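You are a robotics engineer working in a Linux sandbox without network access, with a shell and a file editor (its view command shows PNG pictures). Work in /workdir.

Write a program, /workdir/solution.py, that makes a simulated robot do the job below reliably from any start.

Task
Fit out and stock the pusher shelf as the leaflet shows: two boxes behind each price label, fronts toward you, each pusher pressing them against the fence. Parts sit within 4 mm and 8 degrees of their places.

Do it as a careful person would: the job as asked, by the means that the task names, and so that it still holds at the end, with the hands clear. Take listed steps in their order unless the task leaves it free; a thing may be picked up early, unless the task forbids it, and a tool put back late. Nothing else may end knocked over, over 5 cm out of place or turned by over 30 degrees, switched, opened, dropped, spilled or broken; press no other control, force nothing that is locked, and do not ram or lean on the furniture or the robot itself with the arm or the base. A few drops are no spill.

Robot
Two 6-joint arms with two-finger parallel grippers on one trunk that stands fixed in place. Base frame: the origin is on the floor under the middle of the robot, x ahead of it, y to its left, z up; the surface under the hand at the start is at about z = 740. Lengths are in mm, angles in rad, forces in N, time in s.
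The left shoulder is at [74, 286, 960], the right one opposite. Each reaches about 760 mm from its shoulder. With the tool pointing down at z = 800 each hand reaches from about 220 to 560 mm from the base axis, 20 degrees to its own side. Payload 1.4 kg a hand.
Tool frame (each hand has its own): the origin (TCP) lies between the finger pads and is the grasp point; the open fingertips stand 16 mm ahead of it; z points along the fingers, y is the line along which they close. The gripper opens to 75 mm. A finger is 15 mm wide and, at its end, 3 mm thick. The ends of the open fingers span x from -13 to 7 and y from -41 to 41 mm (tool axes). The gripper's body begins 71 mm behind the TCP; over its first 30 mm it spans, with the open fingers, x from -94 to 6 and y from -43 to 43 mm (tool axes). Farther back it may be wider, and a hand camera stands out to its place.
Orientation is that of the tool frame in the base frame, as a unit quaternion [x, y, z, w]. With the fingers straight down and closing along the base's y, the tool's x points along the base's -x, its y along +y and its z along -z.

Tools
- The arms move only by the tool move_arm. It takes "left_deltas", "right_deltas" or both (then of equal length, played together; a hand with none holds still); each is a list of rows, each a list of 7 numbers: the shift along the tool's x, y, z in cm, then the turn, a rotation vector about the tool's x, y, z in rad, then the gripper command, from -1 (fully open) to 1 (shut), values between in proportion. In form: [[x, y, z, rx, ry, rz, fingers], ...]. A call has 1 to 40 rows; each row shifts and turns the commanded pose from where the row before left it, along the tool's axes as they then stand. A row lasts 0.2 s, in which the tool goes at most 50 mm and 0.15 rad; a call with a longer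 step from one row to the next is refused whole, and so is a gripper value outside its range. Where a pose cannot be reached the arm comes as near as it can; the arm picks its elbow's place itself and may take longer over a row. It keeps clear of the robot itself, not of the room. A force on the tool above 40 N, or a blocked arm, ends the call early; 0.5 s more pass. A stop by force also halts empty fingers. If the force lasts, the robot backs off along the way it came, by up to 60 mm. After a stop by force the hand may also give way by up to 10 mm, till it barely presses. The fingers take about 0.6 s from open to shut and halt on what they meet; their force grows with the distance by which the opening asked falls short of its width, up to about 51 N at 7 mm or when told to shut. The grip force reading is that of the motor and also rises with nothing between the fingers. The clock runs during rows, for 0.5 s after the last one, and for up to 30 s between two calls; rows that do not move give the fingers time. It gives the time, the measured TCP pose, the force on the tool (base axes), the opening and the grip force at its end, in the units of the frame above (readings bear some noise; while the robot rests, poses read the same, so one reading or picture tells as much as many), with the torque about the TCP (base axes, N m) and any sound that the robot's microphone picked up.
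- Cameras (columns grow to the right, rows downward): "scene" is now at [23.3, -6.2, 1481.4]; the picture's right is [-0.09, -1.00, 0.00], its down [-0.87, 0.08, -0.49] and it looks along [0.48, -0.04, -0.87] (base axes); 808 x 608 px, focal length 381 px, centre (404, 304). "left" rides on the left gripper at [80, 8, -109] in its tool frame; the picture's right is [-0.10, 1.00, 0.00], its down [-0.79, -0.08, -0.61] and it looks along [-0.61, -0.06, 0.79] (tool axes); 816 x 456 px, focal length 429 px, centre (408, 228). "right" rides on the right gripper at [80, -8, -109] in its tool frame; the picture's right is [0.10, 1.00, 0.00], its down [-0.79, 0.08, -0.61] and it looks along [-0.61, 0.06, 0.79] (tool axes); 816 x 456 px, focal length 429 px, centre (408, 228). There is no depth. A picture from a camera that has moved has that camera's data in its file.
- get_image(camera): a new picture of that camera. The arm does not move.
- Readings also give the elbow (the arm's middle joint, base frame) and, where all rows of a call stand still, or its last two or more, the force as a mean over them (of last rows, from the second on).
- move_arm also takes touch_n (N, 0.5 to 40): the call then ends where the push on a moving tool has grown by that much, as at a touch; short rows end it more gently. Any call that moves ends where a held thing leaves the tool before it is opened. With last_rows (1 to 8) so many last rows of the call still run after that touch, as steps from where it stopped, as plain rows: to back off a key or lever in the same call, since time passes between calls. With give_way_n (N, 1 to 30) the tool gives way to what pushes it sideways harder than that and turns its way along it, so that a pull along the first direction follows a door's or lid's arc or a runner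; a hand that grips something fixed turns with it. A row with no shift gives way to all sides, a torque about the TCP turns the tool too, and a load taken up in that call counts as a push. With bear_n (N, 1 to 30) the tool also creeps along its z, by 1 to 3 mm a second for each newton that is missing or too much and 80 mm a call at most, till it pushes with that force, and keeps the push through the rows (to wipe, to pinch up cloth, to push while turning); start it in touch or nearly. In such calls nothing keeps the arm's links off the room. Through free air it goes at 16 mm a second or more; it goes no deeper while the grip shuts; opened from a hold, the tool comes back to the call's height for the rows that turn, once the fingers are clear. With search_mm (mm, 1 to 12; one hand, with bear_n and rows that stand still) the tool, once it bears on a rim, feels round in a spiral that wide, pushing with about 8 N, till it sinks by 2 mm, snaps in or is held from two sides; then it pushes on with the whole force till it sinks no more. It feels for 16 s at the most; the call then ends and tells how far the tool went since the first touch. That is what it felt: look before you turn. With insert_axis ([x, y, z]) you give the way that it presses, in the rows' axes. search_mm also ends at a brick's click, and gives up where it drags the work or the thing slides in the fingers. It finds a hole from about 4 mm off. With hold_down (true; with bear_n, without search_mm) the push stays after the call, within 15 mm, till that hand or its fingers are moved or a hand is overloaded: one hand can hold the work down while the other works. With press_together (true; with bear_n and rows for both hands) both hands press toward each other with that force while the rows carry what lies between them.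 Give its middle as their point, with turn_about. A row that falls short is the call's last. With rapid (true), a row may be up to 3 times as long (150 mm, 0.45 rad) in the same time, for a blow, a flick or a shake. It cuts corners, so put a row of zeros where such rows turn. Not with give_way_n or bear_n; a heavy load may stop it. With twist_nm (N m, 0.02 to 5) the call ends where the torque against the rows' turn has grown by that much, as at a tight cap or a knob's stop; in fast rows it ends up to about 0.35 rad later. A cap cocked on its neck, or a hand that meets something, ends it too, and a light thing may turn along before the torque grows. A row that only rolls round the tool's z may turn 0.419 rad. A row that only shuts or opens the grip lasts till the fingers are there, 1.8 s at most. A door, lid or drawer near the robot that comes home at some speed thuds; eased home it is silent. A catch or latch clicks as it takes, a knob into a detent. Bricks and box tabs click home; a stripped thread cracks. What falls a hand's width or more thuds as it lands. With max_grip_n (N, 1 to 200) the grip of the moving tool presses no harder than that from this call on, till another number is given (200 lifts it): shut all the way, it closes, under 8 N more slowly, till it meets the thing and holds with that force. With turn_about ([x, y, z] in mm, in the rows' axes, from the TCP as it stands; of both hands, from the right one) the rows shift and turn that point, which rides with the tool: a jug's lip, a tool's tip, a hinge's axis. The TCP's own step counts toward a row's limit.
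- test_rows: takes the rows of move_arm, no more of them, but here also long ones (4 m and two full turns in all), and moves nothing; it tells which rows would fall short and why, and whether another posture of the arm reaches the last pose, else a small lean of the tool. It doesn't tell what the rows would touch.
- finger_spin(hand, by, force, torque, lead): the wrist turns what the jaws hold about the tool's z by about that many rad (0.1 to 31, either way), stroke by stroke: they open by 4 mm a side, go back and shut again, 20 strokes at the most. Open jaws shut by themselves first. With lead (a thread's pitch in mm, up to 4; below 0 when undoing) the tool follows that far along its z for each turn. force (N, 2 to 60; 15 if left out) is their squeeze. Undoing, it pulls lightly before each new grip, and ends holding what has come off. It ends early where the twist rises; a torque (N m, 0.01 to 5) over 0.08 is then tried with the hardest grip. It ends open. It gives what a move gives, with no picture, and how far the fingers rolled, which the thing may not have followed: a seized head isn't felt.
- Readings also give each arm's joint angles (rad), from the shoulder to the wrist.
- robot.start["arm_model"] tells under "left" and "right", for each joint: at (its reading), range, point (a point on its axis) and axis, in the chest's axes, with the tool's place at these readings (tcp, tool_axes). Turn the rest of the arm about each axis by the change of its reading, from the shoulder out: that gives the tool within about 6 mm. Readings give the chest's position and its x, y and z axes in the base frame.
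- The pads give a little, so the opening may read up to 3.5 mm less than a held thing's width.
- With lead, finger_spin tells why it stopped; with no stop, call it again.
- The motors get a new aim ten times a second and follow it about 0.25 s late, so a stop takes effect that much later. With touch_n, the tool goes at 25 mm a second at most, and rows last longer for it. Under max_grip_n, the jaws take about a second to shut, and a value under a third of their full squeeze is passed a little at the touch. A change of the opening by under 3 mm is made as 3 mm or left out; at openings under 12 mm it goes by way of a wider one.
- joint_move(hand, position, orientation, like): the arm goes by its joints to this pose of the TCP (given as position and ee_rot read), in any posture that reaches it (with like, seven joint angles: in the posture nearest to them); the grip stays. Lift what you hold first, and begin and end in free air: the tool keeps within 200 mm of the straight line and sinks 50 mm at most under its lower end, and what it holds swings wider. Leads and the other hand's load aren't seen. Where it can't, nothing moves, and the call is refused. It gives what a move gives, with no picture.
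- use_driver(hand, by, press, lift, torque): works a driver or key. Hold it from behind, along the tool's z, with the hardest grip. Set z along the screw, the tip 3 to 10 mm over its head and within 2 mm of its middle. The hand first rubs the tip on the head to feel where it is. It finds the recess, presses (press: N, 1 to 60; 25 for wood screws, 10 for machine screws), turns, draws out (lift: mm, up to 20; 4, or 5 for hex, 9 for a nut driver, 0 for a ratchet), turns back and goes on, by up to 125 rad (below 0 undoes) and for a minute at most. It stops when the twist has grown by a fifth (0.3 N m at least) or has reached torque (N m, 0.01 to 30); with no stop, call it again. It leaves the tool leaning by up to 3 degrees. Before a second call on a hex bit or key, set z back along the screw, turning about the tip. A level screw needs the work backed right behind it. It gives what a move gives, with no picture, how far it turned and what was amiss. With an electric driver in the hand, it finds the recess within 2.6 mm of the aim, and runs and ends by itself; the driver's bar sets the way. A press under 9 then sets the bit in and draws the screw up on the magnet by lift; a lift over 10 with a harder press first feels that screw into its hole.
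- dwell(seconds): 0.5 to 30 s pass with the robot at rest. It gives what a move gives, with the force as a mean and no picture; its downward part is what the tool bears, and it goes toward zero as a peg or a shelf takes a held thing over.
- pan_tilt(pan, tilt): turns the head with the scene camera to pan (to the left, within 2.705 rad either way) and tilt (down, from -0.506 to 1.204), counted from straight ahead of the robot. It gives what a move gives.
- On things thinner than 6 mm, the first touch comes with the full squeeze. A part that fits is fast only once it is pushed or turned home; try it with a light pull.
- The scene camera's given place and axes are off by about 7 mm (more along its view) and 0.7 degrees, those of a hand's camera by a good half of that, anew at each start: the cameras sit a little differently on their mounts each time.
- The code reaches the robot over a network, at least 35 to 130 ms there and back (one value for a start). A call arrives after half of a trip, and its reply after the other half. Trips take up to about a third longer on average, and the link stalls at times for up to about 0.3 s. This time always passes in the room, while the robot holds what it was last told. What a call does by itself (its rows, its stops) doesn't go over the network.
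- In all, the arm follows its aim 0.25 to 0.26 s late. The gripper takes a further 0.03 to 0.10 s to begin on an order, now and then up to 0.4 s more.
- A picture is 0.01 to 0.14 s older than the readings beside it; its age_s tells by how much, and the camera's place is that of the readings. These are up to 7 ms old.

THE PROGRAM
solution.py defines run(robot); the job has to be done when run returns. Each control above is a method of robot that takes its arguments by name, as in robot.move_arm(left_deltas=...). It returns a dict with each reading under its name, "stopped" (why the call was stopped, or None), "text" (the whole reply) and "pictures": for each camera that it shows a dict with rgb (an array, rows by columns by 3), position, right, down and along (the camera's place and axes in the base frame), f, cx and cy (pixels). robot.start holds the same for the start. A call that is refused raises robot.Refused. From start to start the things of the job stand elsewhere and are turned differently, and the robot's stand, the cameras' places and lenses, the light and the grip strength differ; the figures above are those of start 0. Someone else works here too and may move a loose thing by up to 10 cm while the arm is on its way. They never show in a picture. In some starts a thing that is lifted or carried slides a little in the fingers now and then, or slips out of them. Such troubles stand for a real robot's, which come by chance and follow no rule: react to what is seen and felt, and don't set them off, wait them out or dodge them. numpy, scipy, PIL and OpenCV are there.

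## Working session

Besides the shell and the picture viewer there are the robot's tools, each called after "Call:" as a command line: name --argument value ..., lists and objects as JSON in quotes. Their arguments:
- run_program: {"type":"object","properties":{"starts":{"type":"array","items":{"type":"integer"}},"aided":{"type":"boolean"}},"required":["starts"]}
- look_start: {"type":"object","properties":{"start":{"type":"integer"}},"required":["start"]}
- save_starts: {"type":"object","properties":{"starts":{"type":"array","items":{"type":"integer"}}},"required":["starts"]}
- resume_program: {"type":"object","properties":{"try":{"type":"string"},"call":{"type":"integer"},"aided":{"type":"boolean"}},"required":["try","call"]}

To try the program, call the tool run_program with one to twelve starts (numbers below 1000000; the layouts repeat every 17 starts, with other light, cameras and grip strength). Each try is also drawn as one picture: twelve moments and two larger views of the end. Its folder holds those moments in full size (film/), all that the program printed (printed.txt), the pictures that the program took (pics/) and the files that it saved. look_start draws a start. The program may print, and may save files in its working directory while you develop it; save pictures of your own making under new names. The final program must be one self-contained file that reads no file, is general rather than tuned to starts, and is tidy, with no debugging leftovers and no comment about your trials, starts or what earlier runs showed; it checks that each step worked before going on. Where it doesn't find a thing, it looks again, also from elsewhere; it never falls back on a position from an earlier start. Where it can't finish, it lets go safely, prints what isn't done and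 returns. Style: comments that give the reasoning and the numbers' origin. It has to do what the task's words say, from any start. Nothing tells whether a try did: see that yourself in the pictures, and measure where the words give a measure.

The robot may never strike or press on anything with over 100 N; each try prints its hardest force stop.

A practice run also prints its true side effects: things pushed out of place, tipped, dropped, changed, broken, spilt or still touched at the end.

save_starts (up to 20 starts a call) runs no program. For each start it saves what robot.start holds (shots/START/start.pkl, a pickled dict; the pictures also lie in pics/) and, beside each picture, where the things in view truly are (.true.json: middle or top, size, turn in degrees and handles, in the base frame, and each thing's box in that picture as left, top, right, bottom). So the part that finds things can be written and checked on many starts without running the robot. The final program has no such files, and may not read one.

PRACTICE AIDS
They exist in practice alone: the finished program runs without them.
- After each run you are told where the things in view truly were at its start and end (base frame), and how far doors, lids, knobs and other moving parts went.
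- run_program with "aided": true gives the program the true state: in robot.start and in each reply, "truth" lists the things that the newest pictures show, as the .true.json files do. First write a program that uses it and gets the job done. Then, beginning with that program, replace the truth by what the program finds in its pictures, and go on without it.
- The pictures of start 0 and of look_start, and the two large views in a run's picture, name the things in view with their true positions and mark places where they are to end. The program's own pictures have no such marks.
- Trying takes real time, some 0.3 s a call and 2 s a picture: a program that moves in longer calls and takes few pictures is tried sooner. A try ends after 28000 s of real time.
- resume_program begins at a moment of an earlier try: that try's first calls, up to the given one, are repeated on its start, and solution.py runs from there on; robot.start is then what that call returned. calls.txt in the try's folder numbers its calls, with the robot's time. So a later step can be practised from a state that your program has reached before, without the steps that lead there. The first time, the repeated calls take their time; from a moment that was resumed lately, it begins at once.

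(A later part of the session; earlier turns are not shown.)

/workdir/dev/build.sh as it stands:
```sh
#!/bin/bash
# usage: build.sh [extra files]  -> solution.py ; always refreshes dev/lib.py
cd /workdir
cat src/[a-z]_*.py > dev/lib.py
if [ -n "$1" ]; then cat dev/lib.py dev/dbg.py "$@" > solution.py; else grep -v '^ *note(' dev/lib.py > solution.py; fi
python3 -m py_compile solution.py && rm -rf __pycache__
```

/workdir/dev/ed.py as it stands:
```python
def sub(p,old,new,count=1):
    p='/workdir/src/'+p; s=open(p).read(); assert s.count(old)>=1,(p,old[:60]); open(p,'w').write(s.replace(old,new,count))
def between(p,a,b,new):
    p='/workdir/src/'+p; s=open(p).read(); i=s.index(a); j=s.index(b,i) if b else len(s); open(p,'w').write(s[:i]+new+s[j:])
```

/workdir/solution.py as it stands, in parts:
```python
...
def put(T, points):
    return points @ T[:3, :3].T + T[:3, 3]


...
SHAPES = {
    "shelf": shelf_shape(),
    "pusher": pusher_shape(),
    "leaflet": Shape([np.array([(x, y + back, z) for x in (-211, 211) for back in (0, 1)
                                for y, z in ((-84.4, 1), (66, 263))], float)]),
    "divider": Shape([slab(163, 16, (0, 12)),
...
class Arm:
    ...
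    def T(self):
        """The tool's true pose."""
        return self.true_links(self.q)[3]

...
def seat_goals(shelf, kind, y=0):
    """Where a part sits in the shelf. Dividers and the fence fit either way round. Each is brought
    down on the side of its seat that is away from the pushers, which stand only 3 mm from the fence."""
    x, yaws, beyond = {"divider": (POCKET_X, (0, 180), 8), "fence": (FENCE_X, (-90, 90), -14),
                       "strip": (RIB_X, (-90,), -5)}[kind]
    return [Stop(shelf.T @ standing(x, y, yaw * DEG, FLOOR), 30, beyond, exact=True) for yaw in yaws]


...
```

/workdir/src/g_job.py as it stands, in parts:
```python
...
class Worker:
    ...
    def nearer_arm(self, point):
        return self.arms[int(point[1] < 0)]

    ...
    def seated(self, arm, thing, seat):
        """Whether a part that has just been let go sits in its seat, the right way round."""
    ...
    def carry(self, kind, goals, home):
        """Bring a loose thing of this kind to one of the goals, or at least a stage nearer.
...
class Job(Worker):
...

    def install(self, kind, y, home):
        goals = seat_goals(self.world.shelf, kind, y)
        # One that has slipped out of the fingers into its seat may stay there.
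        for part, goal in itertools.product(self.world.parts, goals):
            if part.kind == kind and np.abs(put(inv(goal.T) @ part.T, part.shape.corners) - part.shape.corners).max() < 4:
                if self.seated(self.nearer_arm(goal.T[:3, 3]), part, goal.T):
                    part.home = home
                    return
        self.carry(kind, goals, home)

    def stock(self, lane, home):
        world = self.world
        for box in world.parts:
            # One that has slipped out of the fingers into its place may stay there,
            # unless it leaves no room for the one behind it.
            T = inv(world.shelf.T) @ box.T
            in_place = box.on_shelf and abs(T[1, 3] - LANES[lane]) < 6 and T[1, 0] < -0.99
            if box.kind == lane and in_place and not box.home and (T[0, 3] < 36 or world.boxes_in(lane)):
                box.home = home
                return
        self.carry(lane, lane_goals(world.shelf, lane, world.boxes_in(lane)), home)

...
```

Call:
run_program --starts '[0,2,4,14]' --aided true

```text
start 0: the program ran to its end; ended at 611 s after 374 calls; force stops 0; side effects: none; picture: runs/080_start0/film.png
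truly, at the start (base frame, mm): shelf divider middle [461.0, -290.0, 773.0], turned -95.0 degrees; shelf divider middle [360.0, -353.0, 773.0], turned -80.0 degrees; shelf divider middle [430.0, -412.0, 773.0], turned -87.0 degrees; shelf divider middle [427.0, -508.0, 773.0], turned -80.0 degrees; front fence middle [381.0, -72.0, 763.0], turned -89.0 degrees; rose soap box middle [302.0, 168.0, 781.0], turned -88.0 degrees; rose soap box middle [491.0, 240.0, 781.0], turned -101.0 degrees; tea soap box middle [377.0, 250.0, 781.0], turned -82.0 degrees; tea soap box middle [641.0, 254.0, 781.0], turned 92.0 degrees; plaster box middle [431.0, 363.0, 785.0], turned -84.0 degrees; plaster box middle [555.0, 397.0, 785.0], turned -116.0 degrees; price strip middle [314.0, -143.0, 755.0], turned -95.0 degrees; left pusher middle [456.0, 50.0, 788.0], slid to -0.0 (shut 0.0, open 135.0); right pusher middle [456.0, -176.0, 788.0], slid to -0.0 (shut 0.0, open 135.0); middle pusher middle [456.0, -76.0, 788.0], slid to -0.0 (shut 0.0, open 135.0)
truly, at the end (base frame, mm): shelf divider middle [461.0, -290.0, 773.0], turned -95.0 degrees; shelf divider middle [360.0, -353.0, 773.0], turned -80.0 degrees; shelf divider middle [430.0, -412.0, 773.0], turned -87.0 degrees; front fence middle [366.0, -7.0, 763.0], turned 89.0 degrees; rose soap box middle [302.0, 168.0, 781.0], turned -88.0 degrees; rose soap box middle [491.0, 240.0, 781.0], turned -101.0 degrees; tea soap box middle [377.0, 250.0, 781.0], turned -82.0 degrees; tea soap box middle [641.0, 254.0, 781.0], turned 92.0 degrees; plaster box middle [431.0, 363.0, 785.0], turned -84.0 degrees; plaster box middle [555.0, 397.0, 785.0], turned -116.0 degrees; price strip middle [314.0, -143.0, 755.0], turned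 -95.0 degrees; middle pusher middle [456.0, -76.0, 788.0], slid to -0.0 (shut 0.0, open 135.0); right pusher middle [456.0, -176.0, 788.0], slid to -0.0 (shut 0.0, open 135.0); left pusher middle [456.0, 50.0, 788.0], slid to -0.0 (shut 0.0, open 135.0); leaflet middle [805.0, -129.0, 873.0], turned -71.0 degrees
truly, parts that move: left pusher slides from 0 (shut) to 135 (open) mm: -0 at the start, -0 to -0 on the way, -0 at the end; right pusher slides from 0 (shut) to 135 (open) mm: -0 at the start, -0 to -0 on the way, -0 at the end; middle pusher slides from 0 (shut) to 135 (open) mm: -0 at the start, -0 to -0 on the way, -0 at the end
drop 123 back-slot fence: the fence has slipped out of the fingers
  -> [([-17.0, 0.0, 43.0], -90.0, 13)]
   seen 157 [('fence', [-23.0, -0.0, 20.0, 14.0, -0.0, 90.0])]
   seen 191 [('fence', [-90.0, 37.0, -0.0, 0.0, -0.0, 89.0])]
drop 223 back-rib fence: the fence has slipped out of the fingers
  -> [([-49.0, 0.0, 20.0], -90.0, 144)]
   seen 237 [('fallen fence', [-34.0, -0.0, 29.0, -47.0, 0.0, 90.0])]
   seen 294 [('fence', [-92.0, 40.0, -0.0, 0.0, -0.0, -90.0])]
drop 328 fwd-slot fence: the fence has slipped out of the fingers
  -> [([-19.0, -2.0, 39.0], 90.0, 2)]
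   seen 343 [('fence', [-20.0, -2.0, 16.0, 0.0, -2.0, -90.0])]
fine
real 427 cpu 189 calls 374

start 2: the program ran to its end; ended at 546 s after 322 calls; force stops 0; side effects: none; picture: runs/080_start2/film.png
truly, at the start (base frame, mm): shelf divider middle [433.0, -164.0, 773.0], turned -87.0 degrees; shelf divider middle [300.0, -256.0, 773.0], turned -102.0 degrees; shelf divider middle [502.0, -287.0, 773.0], turned -92.0 degrees; shelf divider middle [508.0, -402.0, 773.0], turned -114.0 degrees; front fence middle [296.0, 124.0, 763.0], turned -87.0 degrees; rose soap box middle [269.0, 379.0, 781.0], turned -89.0 degrees; rose soap box middle [441.0, 330.0, 781.0], turned -83.0 degrees; tea soap box middle [359.0, 316.0, 781.0], turned -88.0 degrees; tea soap box middle [553.0, 352.0, 781.0], turned -92.0 degrees; plaster box middle [362.0, 482.0, 785.0], turned -91.0 degrees; plaster box middle [485.0, 474.0, 785.0], turned -94.0 degrees; price strip middle [235.0, -26.0, 755.0], turned -89.0 degrees; left pusher middle [406.0, 150.0, 788.0], slid to -0.0 (shut 0.0, open 135.0); right pusher middle [406.0, -76.0, 788.0], slid to -0.0 (shut 0.0, open 135.0); middle pusher middle [406.0, 24.0, 788.0], slid to -0.0 (shut 0.0, open 135.0)
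truly, at the end (base frame, mm): shelf divider middle [433.0, -164.0, 773.0], turned -87.0 degrees; shelf divider middle [300.0, -256.0, 773.0], turned -102.0 degrees; shelf divider middle [502.0, -287.0, 773.0], turned -92.0 degrees; shelf divider middle [508.0, -402.0, 773.0], turned -114.0 degrees; front fence middle [304.0, -42.0, 763.0], turned -90.0 degrees; rose soap box middle [441.0, 330.0, 781.0], turned -83.0 degrees; tea soap box middle [359.0, 316.0, 781.0], turned -88.0 degrees; tea soap box middle [553.0, 352.0, 781.0], turned -92.0 degrees; plaster box middle [362.0, 482.0, 785.0], turned -91.0 degrees; plaster box middle [485.0, 474.0, 785.0], turned -94.0 degrees; price strip middle [235.0, -26.0, 755.0], turned -89.0 degrees; middle pusher middle [406.0, 24.0, 788.0], slid to -0.0 (shut 0.0, open 135.0); right pusher middle [406.0, -76.0, 788.0], slid to -0.0 (shut 0.0, open 135.0); leaflet middle [737.0, -17.0, 873.0], turned -89.0 degrees
truly, parts that move: left pusher slides from 0 (shut) to 135 (open) mm: -0 at the start, -0 to -0 on the way, -0 at the end; right pusher slides from 0 (shut) to 135 (open) mm: -0 at the start, -0 to -0 on the way, -0 at the end; middle pusher slides from 0 (shut) to 135 (open) mm: -0 at the start, -0 to -0 on the way, -0 at the end
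drop 126 back-rib fence: the fence has slipped out of the fingers
  -> [([-24.0, -1.0, 44.0], -90.0, 33)]
   seen 139 [('fence', [-39.0, 2.0, 28.0, 32.0, 0.0, 90.0])]
   seen 175 [('fence', [-81.0, -12.0, -0.0, -0.0, 0.0, 90.0])]
drop 203 fwd-slot fence: the fence has slipped out of the fingers
  -> [([-19.0, 5.0, 39.0], -90.0, 2)]
   seen 217 [('fence', [-20.0, 5.0, 16.0, 0.0, 2.0, -90.0])]
   seen 249 [('fence', [-102.0, -90.0, -0.0, 0.0, -0.0, -90.0])]
fence: the way leads out of reach
   seen 289 [('fence', [-103.0, -92.0, -0.0, 0.0, -0.0, -90.0])]
fine
real 388 cpu 163 calls 322

start 4: the program ran to its end; ended at 734 s after 454 calls; force stops 0; side effects: none; picture: runs/080_start4/film.png
truly, at the start (base frame, mm): shelf divider middle [497.0, -237.0, 773.0], turned -86.0 degrees; shelf divider middle [379.0, -295.0, 773.0], turned -85.0 degrees; shelf divider middle [375.0, -359.0, 773.0], turned -76.0 degrees; shelf divider middle [570.0, -402.0, 773.0], turned -102.0 degrees; front fence middle [356.0, -29.0, 763.0], turned -86.0 degrees; rose soap box middle [310.0, 300.0, 781.0], turned -89.0 degrees; rose soap box middle [507.0, 260.0, 781.0], turned -97.0 degrees; tea soap box middle [429.0, 261.0, 781.0], turned -77.0 degrees; tea soap box middle [601.0, 355.0, 781.0], turned -77.0 degrees; plaster box middle [436.0, 406.0, 785.0], turned -96.0 degrees; plaster box middle [518.0, 384.0, 785.0], turned -62.0 degrees; price strip middle [288.0, 6.0, 755.0], turned -94.0 degrees; left pusher middle [456.0, 100.0, 788.0], slid to -0.0 (shut 0.0, open 135.0); right pusher middle [456.0, -126.0, 788.0], slid to -0.0 (shut 0.0, open 135.0); middle pusher middle [456.0, -26.0, 788.0], slid to -0.0 (shut 0.0, open 135.0); leaflet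 middle [763.0, 36.0, 873.0], turned -91.0 degrees
truly, at the end (base frame, mm): shelf divider middle [497.0, -237.0, 773.0], turned -86.0 degrees; shelf divider middle [379.0, -295.0, 773.0], turned -85.0 degrees; shelf divider middle [375.0, -359.0, 773.0], turned -76.0 degrees; shelf divider middle [570.0, -402.0, 773.0], turned -102.0 degrees; front fence middle [437.0, 0.0, 773.0], turned -90.0 degrees; rose soap box middle [310.0, 300.0, 781.0], turned -89.0 degrees; rose soap box middle [507.0, 260.0, 781.0], turned -97.0 degrees; tea soap box middle [429.0, 261.0, 781.0], turned -77.0 degrees; tea soap box middle [601.0, 355.0, 781.0], turned -77.0 degrees; plaster box middle [436.0, 406.0, 785.0], turned -96.0 degrees; plaster box middle [518.0, 384.0, 785.0], turned -62.0 degrees; price strip middle [361.0, 169.0, 755.0], turned -90.0 degrees; left pusher middle [456.0, 100.0, 788.0], slid to -0.0 (shut 0.0, open 135.0); middle pusher middle [456.0, -26.0, 788.0], slid to -0.0 (shut 0.0, open 135.0); right pusher middle [456.0, -126.0, 788.0], slid to -0.0 (shut 0.0, open 135.0); leaflet middle [763.0, 36.0, 873.0], turned -91.0 degrees
truly, parts that move: left pusher slides from 0 (shut) to 135 (open) mm: -0 at the start, -0 to -0 on the way, -0 at the end; right pusher slides from 0 (shut) to 135 (open) mm: -0 at the start, -0 to -0 on the way, -0 at the end; middle pusher slides from 0 (shut) to 135 (open) mm: -0 at the start, -0 to -0 on the way, -0 at the end
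drop 122 fwd-slot fence: the fence has slipped out of the fingers
  -> [([-19.0, 0.0, 33.0], -90.0, 0)]
   seen 135 [('fence', [-19.0, -0.0, 10.0, 0.0, 0.0, -90.0])]
   seen 141 [('fence', [-19.0, 0.0, 10.0, 0.0, 0.0, -90.0])]
drop 169 back-mid price strip: the strip has slipped out of the fingers
  -> [([-19.0, 0.0, 33.0], -90.0, 0)]
   seen 183 [('fence', [-19.0, 0.0, 10.0, 0.0, 0.0, -90.0])]
   seen 201 [('fence', [-19.0, 0.0, 10.0, 0.0, 0.0, -90.0])]
   seen 260 [('fence', [-19.0, 0.0, 10.0, 0.0, 0.0, -90.0])]
drop 292 back-slot price strip: the strip has slipped out of the fingers
  -> [([-19.0, 0.0, 33.0], -90.0, 0)]
   seen 305 [('fence', [-19.0, 0.0, 10.0, 0.0, 0.0, -90.0])]
   seen 330 [('fence', [-19.0, 0.0, 10.0, 0.0, 0.0, -90.0])]
   seen 388 [('fence', [-19.0, 0.0, 10.0, 0.0, 0.0, -90.0])]
   seen 423 [('fence', [-19.0, 0.0, 10.0, 0.0, 0.0, -90.0])]
fine
real 495 cpu 202 calls 454

start 14: the program ran to its end; ended at 688 s after 424 calls; force stops 0; side effects: none; picture: runs/080_start14/film.png
truly, at the start (base frame, mm): shelf divider middle [436.0, -138.0, 773.0], turned -87.0 degrees; shelf divider middle [428.0, -197.0, 773.0], turned -76.0 degrees; shelf divider middle [395.0, -262.0, 773.0], turned -94.0 degrees; shelf divider middle [448.0, -340.0, 773.0], turned -114.0 degrees; front fence middle [367.0, 89.0, 763.0], turned -94.0 degrees; rose soap box middle [356.0, 361.0, 781.0], turned -95.0 degrees; rose soap box middle [497.0, 391.0, 781.0], turned -86.0 degrees; tea soap box middle [420.0, 367.0, 781.0], turned -90.0 degrees; tea soap box middle [663.0, 441.0, 781.0], turned 104.0 degrees; plaster box middle [420.0, 527.0, 785.0], turned 150.0 degrees; plaster box middle [519.0, 520.0, 785.0], turned -117.0 degrees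; price strip middle [286.0, 44.0, 755.0], turned 91.0 degrees; right pusher middle [456.0, -26.0, 788.0], slid to -0.0 (shut 0.0, open 135.0); middle pusher middle [456.0, 74.0, 788.0], slid to -0.0 (shut 0.0, open 135.0); left pusher middle [456.0, 200.0, 788.0], slid to -0.0 (shut 0.0, open 135.0)
truly, at the end (base frame, mm): shelf divider middle [436.0, -138.0, 773.0], turned -87.0 degrees; shelf divider middle [428.0, -197.0, 773.0], turned -76.0 degrees; shelf divider middle [395.0, -262.0, 773.0], turned -94.0 degrees; shelf divider middle [448.0, -340.0, 773.0], turned -114.0 degrees; front fence middle [317.0, -20.0, 763.0], turned -90.0 degrees; rose soap box middle [356.0, 361.0, 781.0], turned -95.0 degrees; tea soap box middle [420.0, 367.0, 781.0], turned -90.0 degrees; tea soap box middle [663.0, 441.0, 781.0], turned 104.0 degrees; price strip middle [286.0, 44.0, 755.0], turned 91.0 degrees; right pusher middle [456.0, -26.0, 788.0], slid to -0.0 (shut 0.0, open 135.0)
truly, parts that move: right pusher slides from 0 (shut) to 135 (open) mm: -0 at the start, -0 to -0 on the way, -0 at the end; middle pusher slides from 0 (shut) to 135 (open) mm: -0 at the start, -0 to -0 on the way, -0 at the end; left pusher slides from 0 (shut) to 135 (open) mm: -0 at the start, -0 to 0.2 on the way, -0 at the end
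drop 127 back-mid fence: the fence has slipped out of the fingers
  -> [([-49.0, 2.0, 20.0], 90.0, 144)]
   seen 140 [('fallen fence', [-34.0, 2.0, 29.0, -47.0, -0.0, 90.0])]
   seen 201 [('fence', [-90.0, -15.0, -0.0, 0.0, 0.0, -94.0])]
drop 237 back-slot fence: the fence has slipped out of the fingers
  -> [([-17.0, 2.0, 44.0], 90.0, 12)]
   seen 251 [('fence', [-14.0, 2.0, 22.0, 0.0, 0.0, -90.0])]
   seen 285 [('fence', [-135.0, -163.0, -0.0, 0.0, 0.0, -90.0])]
drop 316 back-rib fence: the fence has slipped out of the fingers
  -> [([-49.0, 2.0, 20.0], 90.0, 144)]
   seen 329 [('fallen fence', [-34.0, 2.0, 29.0, -47.0, -0.0, 90.0])]
   seen 391 [('fence', [-138.0, -120.0, -0.0, 0.0, 0.0, -90.0])]
fine
real 435 cpu 163 calls 424
```

```bash
cd /workdir; dev/build.sh; python3 dev/lint.py; awk 'length>120 {print FILENAME": "FNR": "length}' src/*.py
```

```text
never read set()
long 2244 122 if part.kind == kind and np.abs(put(inv(goal.T) @ part.T, pa
2395 lines
src/g_job.py: 399: 128
src/g_job.py: 463: 126
src/g_job.py: 537: 122
```

```bash
cd /workdir; cat > /tmp/e.py <<'EOF'
exec(open('dev/ed.py').read())
between('g_job.py', "    def install(self, kind, y, home):", "    def stock(self, lane, home):", '''    def install(self, kind, y, home):
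        goals, corners = seat_goals(self.world.shelf, kind, y), SHAPES[kind].corners
        for part, goal in itertools.product(self.world.parts, goals):
            # One that has slipped out of the fingers into its seat may stay there.
            in_place = part.kind == kind and np.abs(put(part.T, corners) - put(goal.T, corners)).max() < 4
            if in_place and self.seated(self.nearer_arm(goal.T[:3, 3]), part, goal.T):
                part.home = home
                return
        self.carry(kind, goals, home)

''')
EOF
python3 /tmp/e.py; dev/build.sh; python3 dev/lint.py; awk 'length>120' solution.py; dev/bak.sh r081; cp solution.py bak/solution_r081.py
```

```text
never read set()
2395 lines
```

Call:
run_program --starts '[250,251,252,253,254,255,256,257,258,259,260,261]'

```text
start 250: the program ran to its end; ended at 1436 s after 908 calls; force stops 0; side effects: none; picture: runs/081_start250/film.png
truly, at the start (base frame, mm): shelf divider middle [379.0, -240.0, 773.0], turned -78.0 degrees; shelf divider middle [392.0, -305.0, 773.0], turned -83.0 degrees; shelf divider middle [460.0, -363.0, 773.0], turned -88.0 degrees; shelf divider middle [344.0, -434.0, 773.0], turned -76.0 degrees; front fence middle [319.0, 3.0, 763.0], turned -90.0 degrees; rose soap box middle [262.0, 284.0, 781.0], turned -72.0 degrees; rose soap box middle [444.0, 269.0, 781.0], turned -84.0 degrees; tea soap box middle [368.0, 297.0, 781.0], turned -97.0 degrees; tea soap box middle [560.0, 371.0, 781.0], turned 115.0 degrees; plaster box middle [295.0, 451.0, 785.0], turned -110.0 degrees; plaster box middle [394.0, 449.0, 785.0], turned 26.0 degrees; price strip middle [260.0, 17.0, 755.0], turned 79.0 degrees; left pusher middle [406.0, 100.0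, 788.0], slid to -0.0 (shut 0.0, open 135.0); right pusher middle [406.0, -126.0, 788.0], slid to -0.0 (shut 0.0, open 135.0); middle pusher middle [406.0, -26.0, 788.0], slid to -0.0 (shut 0.0, open 135.0)
truly, at the end (base frame, mm): shelf divider middle [480.0, -163.0, 783.0], turned -90.0 degrees; shelf divider middle [480.0, -89.0, 783.0], turned -90.0 degrees; shelf divider middle [480.0, 37.0, 783.0], turned -90.0 degrees; shelf divider middle [480.0, 163.0, 783.0], turned 90.0 degrees; front fence middle [386.0, 0.0, 773.0], turned -90.0 degrees; rose soap box middle [452.0, 100.0, 803.0], turned -90.0 degrees; rose soap box middle [410.0, 101.0, 803.0], turned -90.0 degrees; tea soap box middle [452.0, -29.0, 803.0], turned -90.0 degrees; tea soap box middle [410.0, -27.0, 803.0], turned -90.0 degrees; plaster box middle [448.0, -127.0, 807.0], turned -90.0 degrees; plaster box middle [408.0, -124.0, 807.0], turned -90.0 degrees; price strip middle [365.0, 0.0, 765.0], turned -90.0 degrees
truly, parts that move: left pusher slides from 0 (shut) to 135 (open) mm: -0 at the start, -0 to 135 on the way, 76.5 at the end; right pusher slides from 0 (shut) to 135 (open) mm: -0 at the start, -0 to 135 on the way, 72.4 at the end; middle pusher slides from 0 (shut) to 135 (open) mm: -0 at the start, -0 to 135 on the way, 76.5 at the end
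The shelf is fitted out and stocked.

start 251: the program ran to its end; ended at 1236 s after 820 calls; force stops 0; side effects: none; picture: runs/081_start251/film.png
truly, at the start (base frame, mm): shelf divider middle [423.0, -276.0, 773.0], turned -84.0 degrees; shelf divider middle [413.0, -325.0, 773.0], turned -92.0 degrees; shelf divider middle [421.0, -410.0, 773.0], turned -105.0 degrees; shelf divider middle [252.0, -491.0, 773.0], turned -92.0 degrees; front fence middle [265.0, -46.0, 763.0], turned -88.0 degrees; rose soap box middle [252.0, 217.0, 781.0], turned -92.0 degrees; rose soap box middle [384.0, 210.0, 781.0], turned -91.0 degrees; tea soap box middle [323.0, 230.0, 781.0], turned -92.0 degrees; tea soap box middle [498.0, 257.0, 781.0], turned 2.0 degrees; plaster box middle [210.0, 339.0, 785.0], turned -85.0 degrees; plaster box middle [282.0, 387.0, 785.0], turned -115.0 degrees; price strip middle [222.0, -129.0, 755.0], turned -88.0 degrees; left pusher middle [356.0, 50.0, 788.0], slid to -0.0 (shut 0.0, open 135.0); right pusher middle [356.0, -176.0, 788.0], slid to -0.0 (shut 0.0, open 135.0); middle pusher middle [356.0, -76.0, 788.0], slid to -0.0 (shut 0.0, open 135.0); leaflet middle [688.0, -49.0, 873.0], turned -93.0 degrees
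truly, at the end (base frame, mm): shelf divider middle [430.0, -213.0, 783.0], turned -90.0 degrees; shelf divider middle [430.0, -13.0, 783.0], turned -90.0 degrees; shelf divider middle [430.0, 113.0, 783.0], turned -90.0 degrees; shelf divider middle [430.0, -139.0, 783.0], turned -90.0 degrees; front fence middle [336.0, -51.0, 773.0], turned -90.0 degrees; rose soap box middle [402.0, 48.0, 803.0], turned -90.0 degrees; rose soap box middle [360.0, 50.0, 803.0], turned -90.0 degrees; tea soap box middle [402.0, -78.0, 803.0], turned -90.0 degrees; tea soap box middle [360.0, -76.0, 803.0], turned -90.0 degrees; plaster box middle [398.0, -176.0, 807.0], turned -90.0 degrees; plaster box middle [358.0, -174.0, 807.0], turned -90.0 degrees; price strip middle [315.0, -50.0, 765.0], turned -90.0 degrees
truly, parts that move: left pusher slides from 0 (shut) to 135 (open) mm: -0 at the start, -0 to 135 on the way, 76.5 at the end; right pusher slides from 0 (shut) to 135 (open) mm: -0 at the start, -0 to 135 on the way, 72.4 at the end; middle pusher slides from 0 (shut) to 135 (open) mm: -0 at the start, -0 to 135 on the way, 76.5 at the end
front rose box: the rose is not where it was
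The shelf is fitted out and stocked.

start 252: the program ran to its end; ended at 1564 s after 1021 calls; force stops 0; side effects: none; picture: runs/081_start252/film.png
truly, at the start (base frame, mm): shelf divider middle [436.0, -138.0, 773.0], turned -87.0 degrees; shelf divider middle [428.0, -197.0, 773.0], turned -76.0 degrees; shelf divider middle [395.0, -262.0, 773.0], turned -94.0 degrees; shelf divider middle [448.0, -340.0, 773.0], turned -114.0 degrees; front fence middle [367.0, 89.0, 763.0], turned -94.0 degrees; rose soap box middle [356.0, 361.0, 781.0], turned -95.0 degrees; rose soap box middle [497.0, 391.0, 781.0], turned -86.0 degrees; tea soap box middle [420.0, 367.0, 781.0], turned -90.0 degrees; tea soap box middle [663.0, 441.0, 781.0], turned 104.0 degrees; plaster box middle [420.0, 527.0, 785.0], turned 150.0 degrees; plaster box middle [519.0, 520.0, 785.0], turned -117.0 degrees; price strip middle [286.0, 44.0, 755.0], turned 91.0 degrees; right pusher middle [456.0, -26.0, 788.0], slid to -0.0 (shut 0.0, open 135.0); middle pusher middle [456.0, 74.0, 788.0], slid to -0.0 (shut 0.0, open 135.0); left pusher middle [456.0, 200.0, 788.0], slid to -0.0 (shut 0.0, open 135.0)
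truly, at the end (base frame, mm): shelf divider middle [530.0, 263.0, 783.0], turned -90.0 degrees; shelf divider middle [530.0, -64.0, 783.0], turned -90.0 degrees; shelf divider middle [530.0, 136.0, 783.0], turned 90.0 degrees; shelf divider middle [530.0, 11.0, 783.0], turned -90.0 degrees; front fence middle [436.0, 100.0, 773.0], turned -90.0 degrees; rose soap box middle [502.0, 200.0, 803.0], turned -90.0 degrees; rose soap box middle [460.0, 200.0, 803.0], turned -90.0 degrees; tea soap box middle [460.0, 71.0, 803.0], turned -90.0 degrees; tea soap box middle [502.0, 76.0, 803.0], turned -90.0 degrees; plaster box middle [458.0, -25.0, 807.0], turned -90.0 degrees; plaster box middle [498.0, -29.0, 807.0], turned -90.0 degrees; price strip middle [415.0, 99.0, 765.0], turned -90.0 degrees
truly, parts that move: right pusher slides from 0 (shut) to 135 (open) mm: -0 at the start, -0 to 135 on the way, 72.4 at the end; middle pusher slides from 0 (shut) to 135 (open) mm: -0 at the start, -0 to 135 on the way, 76.5 at the end; left pusher slides from 0 (shut) to 135 (open) mm: -0 at the start, -0 to 134.9 on the way, 76.5 at the end
back plaster box: the plaster has swung round in the fingers
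The shelf is fitted out and stocked.

start 253: the program ran to its end; ended at 1551 s after 1050 calls; force stops 0; side effects: none; picture: runs/081_start253/film.png
truly, at the start (base frame, mm): shelf divider middle [444.0, -190.0, 773.0], turned -85.0 degrees; shelf divider middle [494.0, -260.0, 773.0], turned -94.0 degrees; shelf divider middle [338.0, -315.0, 773.0], turned -89.0 degrees; shelf divider middle [311.0, -392.0, 773.0], turned -99.0 degrees; front fence middle [313.0, 114.0, 763.0], turned -90.0 degrees; rose soap box middle [247.0, 232.0, 781.0], turned -92.0 degrees; rose soap box middle [472.0, 341.0, 781.0], turned -84.0 degrees; tea soap box middle [376.0, 320.0, 781.0], turned 103.0 degrees; tea soap box middle [557.0, 330.0, 781.0], turned -67.0 degrees; plaster box middle [322.0, 474.0, 785.0], turned 159.0 degrees; plaster box middle [483.0, 505.0, 785.0], turned -101.0 degrees; price strip middle [267.0, -121.0, 755.0], turned 87.0 degrees; right pusher middle [406.0, -76.0, 788.0], slid to -0.0 (shut 0.0, open 135.0); left pusher middle [406.0, 150.0, 788.0], slid to -0.0 (shut 0.0, open 135.0); middle pusher middle [406.0, 24.0, 788.0], slid to -0.0 (shut 0.0, open 135.0)
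truly, at the end (base frame, mm): shelf divider middle [480.0, -39.0, 783.0], turned -90.0 degrees; shelf divider middle [480.0, 87.0, 783.0], turned -90.0 degrees; shelf divider middle [480.0, 213.0, 783.0], turned 90.0 degrees; shelf divider middle [480.0, -113.0, 783.0], turned -90.0 degrees; front fence middle [386.0, 50.0, 773.0], turned -90.0 degrees; rose soap box middle [410.0, 150.0, 803.0], turned -90.0 degrees; rose soap box middle [452.0, 151.0, 803.0], turned -90.0 degrees; tea soap box middle [410.0, 24.0, 803.0], turned -90.0 degrees; tea soap box middle [452.0, 23.0, 803.0], turned -90.0 degrees; plaster box middle [408.0, -76.0, 807.0], turned -90.0 degrees; plaster box middle [448.0, -75.0, 807.0], turned -90.0 degrees; price strip middle [365.0, 50.0, 765.0], turned -90.0 degrees
truly, parts that move: right pusher slides from 0 (shut) to 135 (open) mm: -0 at the start, -0 to 135 on the way, 72.4 at the end; left pusher slides from 0 (shut) to 135 (open) mm: -0 at the start, -0 to 135 on the way, 76.5 at the end; middle pusher slides from 0 (shut) to 135 (open) mm: -0 at the start, -0 to 135 on the way, 76.6 at the end
price strip: the strip has slipped out of the fingers
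back rose box: the rose is not where it was
The shelf is fitted out and stocked.

start 254: the program ran to its end; ended at 1633 s after 994 calls; force stops 0; side effects: none; picture: runs/081_start254/film.png
truly, at the start (base frame, mm): shelf divider middle [576.0, -256.0, 773.0], turned -91.0 degrees; shelf divider middle [556.0, -300.0, 773.0], turned -90.0 degrees; shelf divider middle [523.0, -355.0, 773.0], turned -105.0 degrees; shelf divider middle [577.0, -470.0, 773.0], turned -98.0 degrees; front fence middle [422.0, 17.0, 763.0], turned -90.0 degrees; rose soap box middle [372.0, 252.0, 781.0], turned -86.0 degrees; rose soap box middle [540.0, 315.0, 781.0], turned -89.0 degrees; tea soap box middle [459.0, 282.0, 781.0], turned 66.0 degrees; tea soap box middle [715.0, 287.0, 781.0], turned 87.0 degrees; plaster box middle [460.0, 452.0, 785.0], turned -124.0 degrees; plaster box middle [619.0, 385.0, 785.0], turned -122.0 degrees; price strip middle [362.0, -164.0, 755.0], turned -80.0 degrees; left pusher middle [506.0, 100.0, 788.0], slid to -0.0 (shut 0.0, open 135.0); middle pusher middle [506.0, -26.0, 788.0], slid to -0.0 (shut 0.0, open 135.0); right pusher middle [506.0, -126.0, 788.0], slid to -0.0 (shut 0.0, open 135.0)
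truly, at the end (base frame, mm): shelf divider middle [580.0, -163.0, 783.0], turned -90.0 degrees; shelf divider middle [580.0, -89.0, 783.0], turned -90.0 degrees; shelf divider middle [580.0, 163.0, 783.0], turned 90.0 degrees; shelf divider middle [580.0, 37.0, 783.0], turned -90.0 degrees; front fence middle [486.0, 0.0, 773.0], turned -90.0 degrees; rose soap box middle [510.0, 100.0, 803.0], turned -90.0 degrees; rose soap box middle [552.0, 101.0, 803.0], turned -90.0 degrees; tea soap box middle [510.0, -26.0, 803.0], turned -90.0 degrees; tea soap box middle [552.0, -26.0, 803.0], turned -90.0 degrees; plaster box middle [508.0, -127.0, 807.0], turned -90.0 degrees; plaster box middle [548.0, -127.0, 807.0], turned -90.0 degrees; price strip middle [465.0, 0.0, 765.0], turned -90.0 degrees
truly, parts that move: left pusher slides from 0 (shut) to 135 (open) mm: -0 at the start, -0 to 134.9 on the way, 76.6 at the end; middle pusher slides from 0 (shut) to 135 (open) mm: -0 at the start, -0 to 134.9 on the way, 76.5 at the end; right pusher slides from 0 (shut) to 135 (open) mm: -0 at the start, -0 to 134.9 on the way, 72.4 at the end
divider 1: the divider did not meet the end of its seat
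front tea box: the tea is not where it was
front rose box: the rose has slipped out of the fingers
The shelf is fitted out and stocked.

start 255: the program ran to its end; ended at 1435 s after 975 calls; force stops 0; side effects: none; picture: runs/081_start255/film.png
truly, at the start (base frame, mm): shelf divider middle [461.0, -290.0, 773.0], turned -95.0 degrees; shelf divider middle [360.0, -353.0, 773.0], turned -80.0 degrees; shelf divider middle [430.0, -412.0, 773.0], turned -87.0 degrees; shelf divider middle [427.0, -508.0, 773.0], turned -80.0 degrees; front fence middle [381.0, -72.0, 763.0], turned -89.0 degrees; rose soap box middle [302.0, 168.0, 781.0], turned -88.0 degrees; rose soap box middle [491.0, 240.0, 781.0], turned -101.0 degrees; tea soap box middle [377.0, 250.0, 781.0], turned -82.0 degrees; tea soap box middle [641.0, 254.0, 781.0], turned 92.0 degrees; plaster box middle [431.0, 363.0, 785.0], turned -84.0 degrees; plaster box middle [555.0, 397.0, 785.0], turned -116.0 degrees; price strip middle [314.0, -143.0, 755.0], turned -95.0 degrees; left pusher middle [456.0, 50.0, 788.0], slid to -0.0 (shut 0.0, open 135.0); middle pusher middle [456.0, -76.0, 788.0], slid to -0.0 (shut 0.0, open 135.0); right pusher middle [456.0, -176.0, 788.0], slid to -0.0 (shut 0.0, open 135.0)
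truly, at the end (base frame, mm): shelf divider middle [530.0, -13.0, 783.0], turned -90.0 degrees; shelf divider middle [529.0, -213.0, 783.0], turned -90.0 degrees; shelf divider middle [530.0, -139.0, 783.0], turned -90.0 degrees; shelf divider middle [530.0, 113.0, 783.0], turned -90.0 degrees; front fence middle [436.0, -51.0, 773.0], turned -90.0 degrees; rose soap box middle [460.0, 51.0, 803.0], turned -90.0 degrees; rose soap box middle [502.0, 52.0, 803.0], turned -90.0 degrees; tea soap box middle [460.0, -78.0, 803.0], turned -90.0 degrees; tea soap box middle [502.0, -79.0, 803.0], turned -90.0 degrees; plaster box middle [458.0, -176.0, 807.0], turned -90.0 degrees; plaster box middle [498.0, -177.0, 807.0], turned -90.0 degrees; price strip middle [415.0, -50.0, 765.0], turned -90.0 degrees
truly, parts that move: left pusher slides from 0 (shut) to 135 (open) mm: -0 at the start, -0 to 135 on the way, 76.6 at the end; middle pusher slides from 0 (shut) to 135 (open) mm: -0 at the start, -0 to 135 on the way, 76.5 at the end; right pusher slides from 0 (shut) to 135 (open) mm: -0 at the start, -0 to 135 on the way, 72.4 at the end
front rose box: the rose has swung round in the fingers
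back rose box: the rose has swung round in the fingers
The shelf is fitted out and stocked.

start 256: the program ran to its end; ended at 1528 s after 998 calls; force stops 0; side effects: none; picture: runs/081_start256/film.png
truly, at the start (base frame, mm): shelf divider middle [525.0, -135.0, 773.0], turned -105.0 degrees; shelf divider middle [586.0, -219.0, 773.0], turned -88.0 degrees; shelf divider middle [408.0, -242.0, 773.0], turned -68.0 degrees; shelf divider middle [585.0, -344.0, 773.0], turned -90.0 degrees; front fence middle [392.0, 151.0, 763.0], turned -87.0 degrees; rose soap box middle [369.0, 401.0, 781.0], turned -62.0 degrees; rose soap box middle [562.0, 401.0, 781.0], turned -89.0 degrees; tea soap box middle [470.0, 365.0, 781.0], turned -80.0 degrees; tea soap box middle [662.0, 416.0, 781.0], turned -60.0 degrees; plaster box middle [446.0, 546.0, 785.0], turned -114.0 degrees; plaster box middle [567.0, 565.0, 785.0], turned -87.0 degrees; price strip middle [334.0, 14.0, 755.0], turned 87.0 degrees; right pusher middle [506.0, -26.0, 788.0], slid to -0.0 (shut 0.0, open 135.0); middle pusher middle [506.0, 74.0, 788.0], slid to -0.0 (shut 0.0, open 135.0); left pusher middle [506.0, 200.0, 788.0], slid to -0.0 (shut 0.0, open 135.0)
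truly, at the end (base frame, mm): shelf divider middle [580.0, 263.0, 783.0], turned -90.0 degrees; shelf divider middle [580.0, -63.0, 783.0], turned -90.0 degrees; shelf divider middle [580.0, 137.0, 783.0], turned 90.0 degrees; shelf divider middle [580.0, 11.0, 783.0], turned -90.0 degrees; front fence middle [486.0, 100.0, 773.0], turned -90.0 degrees; rose soap box middle [510.0, 201.0, 803.0], turned -90.0 degrees; rose soap box middle [552.0, 202.0, 803.0], turned -90.0 degrees; tea soap box middle [510.0, 75.0, 803.0], turned -90.0 degrees; tea soap box middle [552.0, 71.0, 803.0], turned -90.0 degrees; plaster box middle [508.0, -28.0, 807.0], turned -90.0 degrees; plaster box middle [548.0, -24.0, 807.0], turned -90.0 degrees; price strip middle [465.0, 100.0, 765.0], turned -90.0 degrees
truly, parts that move: right pusher slides from 0 (shut) to 135 (open) mm: -0 at the start, -0 to 135 on the way, 72.4 at the end; middle pusher slides from 0 (shut) to 135 (open) mm: -0 at the start, -0 to 135 on the way, 76.5 at the end; left pusher slides from 0 (shut) to 135 (open) mm: -0 at the start, -0 to 135 on the way, 76.5 at the end
back rose box: the rose has swung round in the fingers
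The shelf is fitted out and stocked.

start 257: the program ran to its end; ended at 1432 s after 965 calls; force stops 0; side effects: none; picture: runs/081_start257/film.png
truly, at the start (base frame, mm): shelf divider middle [433.0, -164.0, 773.0], turned -87.0 degrees; shelf divider middle [300.0, -256.0, 773.0], turned -102.0 degrees; shelf divider middle [502.0, -287.0, 773.0], turned -92.0 degrees; shelf divider middle [508.0, -402.0, 773.0], turned -114.0 degrees; front fence middle [296.0, 124.0, 763.0], turned -87.0 degrees; rose soap box middle [269.0, 379.0, 781.0], turned -89.0 degrees; rose soap box middle [441.0, 330.0, 781.0], turned -83.0 degrees; tea soap box middle [359.0, 316.0, 781.0], turned -88.0 degrees; tea soap box middle [553.0, 352.0, 781.0], turned -92.0 degrees; plaster box middle [362.0, 482.0, 785.0], turned -91.0 degrees; plaster box middle [485.0, 474.0, 785.0], turned -94.0 degrees; price strip middle [235.0, -26.0, 755.0], turned -89.0 degrees; right pusher middle [406.0, -76.0, 788.0], slid to -0.0 (shut 0.0, open 135.0); middle pusher middle [406.0, 24.0, 788.0], slid to -0.0 (shut 0.0, open 135.0); left pusher middle [406.0, 150.0, 788.0], slid to -0.0 (shut 0.0, open 135.0)
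truly, at the end (base frame, mm): shelf divider middle [480.0, 213.0, 783.0], turned -90.0 degrees; shelf divider middle [479.0, -114.0, 783.0], turned -90.0 degrees; shelf divider middle [480.0, -39.0, 783.0], turned -90.0 degrees; shelf divider middle [480.0, 87.0, 783.0], turned -90.0 degrees; front fence middle [386.0, 51.0, 773.0], turned -90.0 degrees; rose soap box middle [452.0, 151.0, 803.0], turned -90.0 degrees; rose soap box middle [409.0, 149.0, 803.0], turned -90.0 degrees; tea soap box middle [409.0, 23.0, 803.0], turned -90.0 degrees; tea soap box middle [452.0, 26.0, 803.0], turned -90.0 degrees; plaster box middle [408.0, -79.0, 807.0], turned -90.0 degrees; plaster box middle [448.0, -77.0, 807.0], turned -90.0 degrees; price strip middle [365.0, 50.0, 765.0], turned -90.0 degrees
truly, parts that move: right pusher slides from 0 (shut) to 135 (open) mm: -0 at the start, -0 to 135 on the way, 72.4 at the end; middle pusher slides from 0 (shut) to 135 (open) mm: -0 at the start, -0 to 134.9 on the way, 76.6 at the end; left pusher slides from 0 (shut) to 135 (open) mm: -0 at the start, -0 to 135 on the way, 76.5 at the end
divider 3: the divider has swung round in the fingers
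fence: the fence has slipped out of the fingers
price strip: the strip has slipped out of the fingers
The shelf is fitted out and stocked.

start 258: the program ran to its end; ended at 1885 s after 1227 calls; force stops 0; side effects: none; picture: runs/081_start258/film.png
truly, at the start (base frame, mm): shelf divider middle [545.0, -296.0, 773.0], turned -85.0 degrees; shelf divider middle [365.0, -318.0, 773.0], turned -98.0 degrees; shelf divider middle [412.0, -394.0, 773.0], turned -86.0 degrees; shelf divider middle [379.0, -481.0, 773.0], turned -80.0 degrees; front fence middle [351.0, -8.0, 763.0], turned -89.0 degrees; rose soap box middle [329.0, 241.0, 781.0], turned -94.0 degrees; rose soap box middle [525.0, 220.0, 781.0], turned -95.0 degrees; tea soap box middle [418.0, 240.0, 781.0], turned -114.0 degrees; tea soap box middle [657.0, 222.0, 781.0], turned -121.0 degrees; plaster box middle [411.0, 422.0, 785.0], turned -75.0 degrees; plaster box middle [530.0, 347.0, 785.0], turned 21.0 degrees; price strip middle [268.0, 162.0, 755.0], turned 90.0 degrees; right pusher middle [456.0, -176.0, 788.0], slid to -0.0 (shut 0.0, open 135.0); middle pusher middle [456.0, -76.0, 788.0], slid to -0.0 (shut 0.0, open 135.0); left pusher middle [456.0, 50.0, 788.0], slid to -0.0 (shut 0.0, open 135.0)
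truly, at the end (base frame, mm): shelf divider middle [530.0, -13.0, 783.0], turned -90.0 degrees; shelf divider middle [530.0, -213.0, 783.0], turned -90.0 degrees; shelf divider middle [530.0, -140.0, 783.0], turned -90.0 degrees; shelf divider middle [530.0, 113.0, 783.0], turned 90.0 degrees; front fence middle [436.0, -50.0, 773.0], turned -90.0 degrees; rose soap box middle [460.0, 48.0, 803.0], turned -90.0 degrees; rose soap box middle [502.0, 51.0, 803.0], turned -90.0 degrees; tea soap box middle [460.0, -78.0, 803.0], turned -90.0 degrees; tea soap box middle [502.0, -79.0, 803.0], turned -90.0 degrees; plaster box middle [458.0, -179.0, 807.0], turned -90.0 degrees; plaster box middle [498.0, -176.0, 807.0], turned -90.0 degrees; price strip middle [415.0, -50.0, 765.0], turned -90.0 degrees
truly, parts that move: right pusher slides from 0 (shut) to 135 (open) mm: -0 at the start, -0 to 135 on the way, 72.4 at the end; middle pusher slides from 0 (shut) to 135 (open) mm: -0 at the start, -0 to 135 on the way, 76.5 at the end; left pusher slides from 0 (shut) to 135 (open) mm: -0 at the start, -0 to 135 on the way, 76.5 at the end
divider 1: the fingers met something
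divider 1: the divider did not meet the end of its seat
back plaster box: the plaster has swung round in the fingers
back rose box: the rose has swung round in the fingers
The shelf is fitted out and stocked.

start 259: the program ran to its end; ended at 1416 s after 945 calls; force stops 0; side effects: none; picture: runs/081_start259/film.png
truly, at the start (base frame, mm): shelf divider middle [497.0, -237.0, 773.0], turned -86.0 degrees; shelf divider middle [379.0, -295.0, 773.0], turned -85.0 degrees; shelf divider middle [375.0, -359.0, 773.0], turned -76.0 degrees; shelf divider middle [570.0, -402.0, 773.0], turned -102.0 degrees; front fence middle [356.0, -29.0, 763.0], turned -86.0 degrees; rose soap box middle [310.0, 300.0, 781.0], turned -89.0 degrees; rose soap box middle [507.0, 259.0, 781.0], turned -97.0 degrees; tea soap box middle [429.0, 261.0, 781.0], turned -77.0 degrees; tea soap box middle [601.0, 355.0, 781.0], turned -77.0 degrees; plaster box middle [436.0, 406.0, 785.0], turned -96.0 degrees; plaster box middle [518.0, 384.0, 785.0], turned -62.0 degrees; price strip middle [288.0, 6.0, 755.0], turned -94.0 degrees; right pusher middle [456.0, -126.0, 788.0], slid to -0.0 (shut 0.0, open 135.0); middle pusher middle [456.0, -26.0, 788.0], slid to -0.0 (shut 0.0, open 135.0); left pusher middle [456.0, 100.0, 788.0], slid to -0.0 (shut 0.0, open 135.0)
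truly, at the end (base frame, mm): shelf divider middle [530.0, -89.0, 783.0], turned -90.0 degrees; shelf divider middle [530.0, -163.0, 783.0], turned -90.0 degrees; shelf divider middle [530.0, 163.0, 783.0], turned 90.0 degrees; shelf divider middle [530.0, 37.0, 783.0], turned -90.0 degrees; front fence middle [436.0, 0.0, 773.0], turned -90.0 degrees; rose soap box middle [502.0, 100.0, 803.0], turned -90.0 degrees; rose soap box middle [460.0, 100.0, 803.0], turned -90.0 degrees; tea soap box middle [460.0, -26.0, 803.0], turned -90.0 degrees; tea soap box middle [502.0, -24.0, 803.0], turned -90.0 degrees; plaster box middle [498.0, -124.0, 807.0], turned -90.0 degrees; plaster box middle [458.0, -127.0, 807.0], turned -90.0 degrees; price strip middle [415.0, 0.0, 765.0], turned -90.0 degrees
truly, parts that move: right pusher slides from 0 (shut) to 135 (open) mm: -0 at the start, -0 to 135 on the way, 72.4 at the end; middle pusher slides from 0 (shut) to 135 (open) mm: -0 at the start, -0 to 135 on the way, 76.5 at the end; left pusher slides from 0 (shut) to 135 (open) mm: -0 at the start, -0 to 135 on the way, 76.5 at the end
divider 1: the fingers met something
The shelf is fitted out and stocked.

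start 260: the program ran to its end; ended at 1706 s after 1102 calls; force stops 0; side effects: none; picture: runs/081_start260/film.png
truly, at the start (base frame, mm): shelf divider middle [566.0, -184.0, 773.0], turned -104.0 degrees; shelf divider middle [432.0, -254.0, 773.0], turned -97.0 degrees; shelf divider middle [526.0, -300.0, 773.0], turned -90.0 degrees; shelf divider middle [605.0, -410.0, 773.0], turned -96.0 degrees; front fence middle [384.0, -28.0, 763.0], turned -90.0 degrees; rose soap box middle [367.0, 363.0, 781.0], turned -85.0 degrees; rose soap box middle [559.0, 320.0, 781.0], turned 91.0 degrees; tea soap box middle [448.0, 318.0, 781.0], turned -93.0 degrees; tea soap box middle [670.0, 322.0, 781.0], turned -82.0 degrees; plaster box middle [437.0, 506.0, 785.0], turned -78.0 degrees; plaster box middle [631.0, 444.0, 785.0], turned -91.0 degrees; price strip middle [323.0, 117.0, 755.0], turned 84.0 degrees; right pusher middle [506.0, -76.0, 788.0], slid to -0.0 (shut 0.0, open 135.0); middle pusher middle [506.0, 24.0, 788.0], slid to -0.0 (shut 0.0, open 135.0); left pusher middle [506.0, 150.0, 788.0], slid to -0.0 (shut 0.0, open 135.0)
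truly, at the end (base frame, mm): shelf divider middle [580.0, -113.0, 783.0], turned -90.0 degrees; shelf divider middle [580.0, 213.0, 783.0], turned 90.0 degrees; shelf divider middle [580.0, -39.0, 783.0], turned -90.0 degrees; shelf divider middle [580.0, 87.0, 783.0], turned -90.0 degrees; front fence middle [486.0, 50.0, 773.0], turned 90.0 degrees; rose soap box middle [510.0, 151.0, 803.0], turned -90.0 degrees; rose soap box middle [552.0, 149.0, 803.0], turned -90.0 degrees; tea soap box middle [510.0, 22.0, 803.0], turned -90.0 degrees; tea soap box middle [552.0, 25.0, 803.0], turned -90.0 degrees; plaster box middle [508.0, -77.0, 807.0], turned -90.0 degrees; plaster box middle [548.0, -73.0, 807.0], turned -90.0 degrees; price strip middle [465.0, 50.0, 765.0], turned -90.0 degrees
truly, parts that move: right pusher slides from 0 (shut) to 135 (open) mm: -0 at the start, -0 to 135 on the way, 72.4 at the end; middle pusher slides from 0 (shut) to 135 (open) mm: -0 at the start, -0 to 134.8 on the way, 76.5 at the end; left pusher slides from 0 (shut) to 135 (open) mm: -0 at the start, -0 to 134.9 on the way, 76.5 at the end
front rose box: the rose has swung round in the fingers
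back tea box: the fingers met something
back plaster box: the plaster has swung round in the fingers
The shelf is fitted out and stocked.

start 261: the program ran to its end; ended at 1799 s after 936 calls; force stops 0; side effects: none; picture: runs/081_start261/film.png
truly, at the start (base frame, mm): shelf divider middle [426.0, -339.0, 773.0], turned -88.0 degrees; shelf divider middle [415.0, -406.0, 773.0], turned -91.0 degrees; shelf divider middle [501.0, -449.0, 773.0], turned -89.0 degrees; shelf divider middle [408.0, -548.0, 773.0], turned -101.0 degrees; front fence middle [371.0, -85.0, 763.0], turned -95.0 degrees; rose soap box middle [356.0, 204.0, 781.0], turned -90.0 degrees; rose soap box middle [491.0, 166.0, 781.0], turned -94.0 degrees; tea soap box middle [428.0, 206.0, 781.0], turned -90.0 degrees; tea soap box middle [596.0, 205.0, 781.0], turned 68.0 degrees; plaster box middle [435.0, 356.0, 785.0], turned -76.0 degrees; plaster box middle [621.0, 337.0, 785.0], turned -100.0 degrees; price strip middle [327.0, -62.0, 755.0], turned -90.0 degrees; right pusher middle [456.0, -226.0, 788.0], slid to -0.0 (shut 0.0, open 135.0); middle pusher middle [456.0, -126.0, 788.0], slid to -0.0 (shut 0.0, open 135.0); left pusher middle [456.0, 0.0, 788.0], slid to -0.0 (shut 0.0, open 135.0); leaflet middle [762.0, -232.0, 873.0], turned -104.0 degrees
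truly, at the end (base frame, mm): shelf divider middle [426.0, -339.0, 773.0], turned -88.0 degrees; shelf divider middle [415.0, -406.0, 773.0], turned -91.0 degrees; shelf divider middle [501.0, -449.0, 773.0], turned -89.0 degrees; shelf divider middle [408.0, -548.0, 773.0], turned -101.0 degrees; front fence middle [371.0, -85.0, 763.0], turned -95.0 degrees; rose soap box middle [356.0, 204.0, 781.0], turned -90.0 degrees; rose soap box middle [491.0, 166.0, 781.0], turned -94.0 degrees; tea soap box middle [428.0, 206.0, 781.0], turned -90.0 degrees; tea soap box middle [596.0, 205.0, 781.0], turned 68.0 degrees; plaster box middle [435.0, 356.0, 785.0], turned -76.0 degrees; plaster box middle [621.0, 337.0, 785.0], turned -100.0 degrees; price strip middle [327.0, -62.0, 755.0], turned -90.0 degrees; right pusher middle [456.0, -226.0, 788.0], slid to -0.0 (shut 0.0, open 135.0)
truly, parts that move: right pusher slides from 0 (shut) to 135 (open) mm: -0 at the start, -0 to -0 on the way, -0 at the end; middle pusher slides from 0 (shut) to 135 (open) mm: -0 at the start, -0 to -0 on the way, -0 at the end; left pusher slides from 0 (shut) to 135 (open) mm: -0 at the start, -0 to -0 on the way, -0 at the end
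divider 1: the divider is not where it was
divider 1: the divider is not where it was
divider 1: the fingers missed
divider 1: the fingers missed
divider 1: the fingers missed
divider 2: the divider is not where it was
divider 2: the fingers missed
divider 2: the divider is not where it was
divider 2: the divider is not where it was
divider 2: the divider is not where it was
divider 3: the divider is not where it was
divider 3: the divider is not where it was
divider 3: the divider is not where it was
divider 3: the divider is not where it was
divider 3: the divider is not where it was
divider 4: the divider is not where it was
divider 4: the divider is not where it was
divider 4: the divider is not where it was
divider 4: the divider is not where it was
divider 4: the divider is not where it was
divider 1: the divider is not where it was
divider 1: the fingers missed
divider 1: the divider is not where it was
divider 1: the fingers missed
divider 1: the fingers missed
divider 2: the divider is not where it was
divider 2: the divider is not where it was
divider 2: the fingers missed
divider 2: the divider is not where it was
divider 2: the divider is not where it was
divider 3: the divider is not where it was
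divider 3: the divider is not where it was
divider 3: the divider is not where it was
divider 3: the divider is not where it was
divider 3: the divider is not where it was
divider 4: the divider is not where it was
divider 4: the divider is not where it was
divider 4: the divider is not where it was
divider 4: the divider is not where it was
divider 4: the divider is not where it was
divider 1: the fingers missed
divider 1: the fingers missed
Not done: divider 1, divider 2, divider 3, divider 4, fence, price strip, lock the rose pusher, lock the tea pusher, lock the plaster pusher, front tea box, front plaster box, front rose box, back tea box, back plaster box, back rose box, release the rose pusher, release the tea pusher, release the plaster pusher
```

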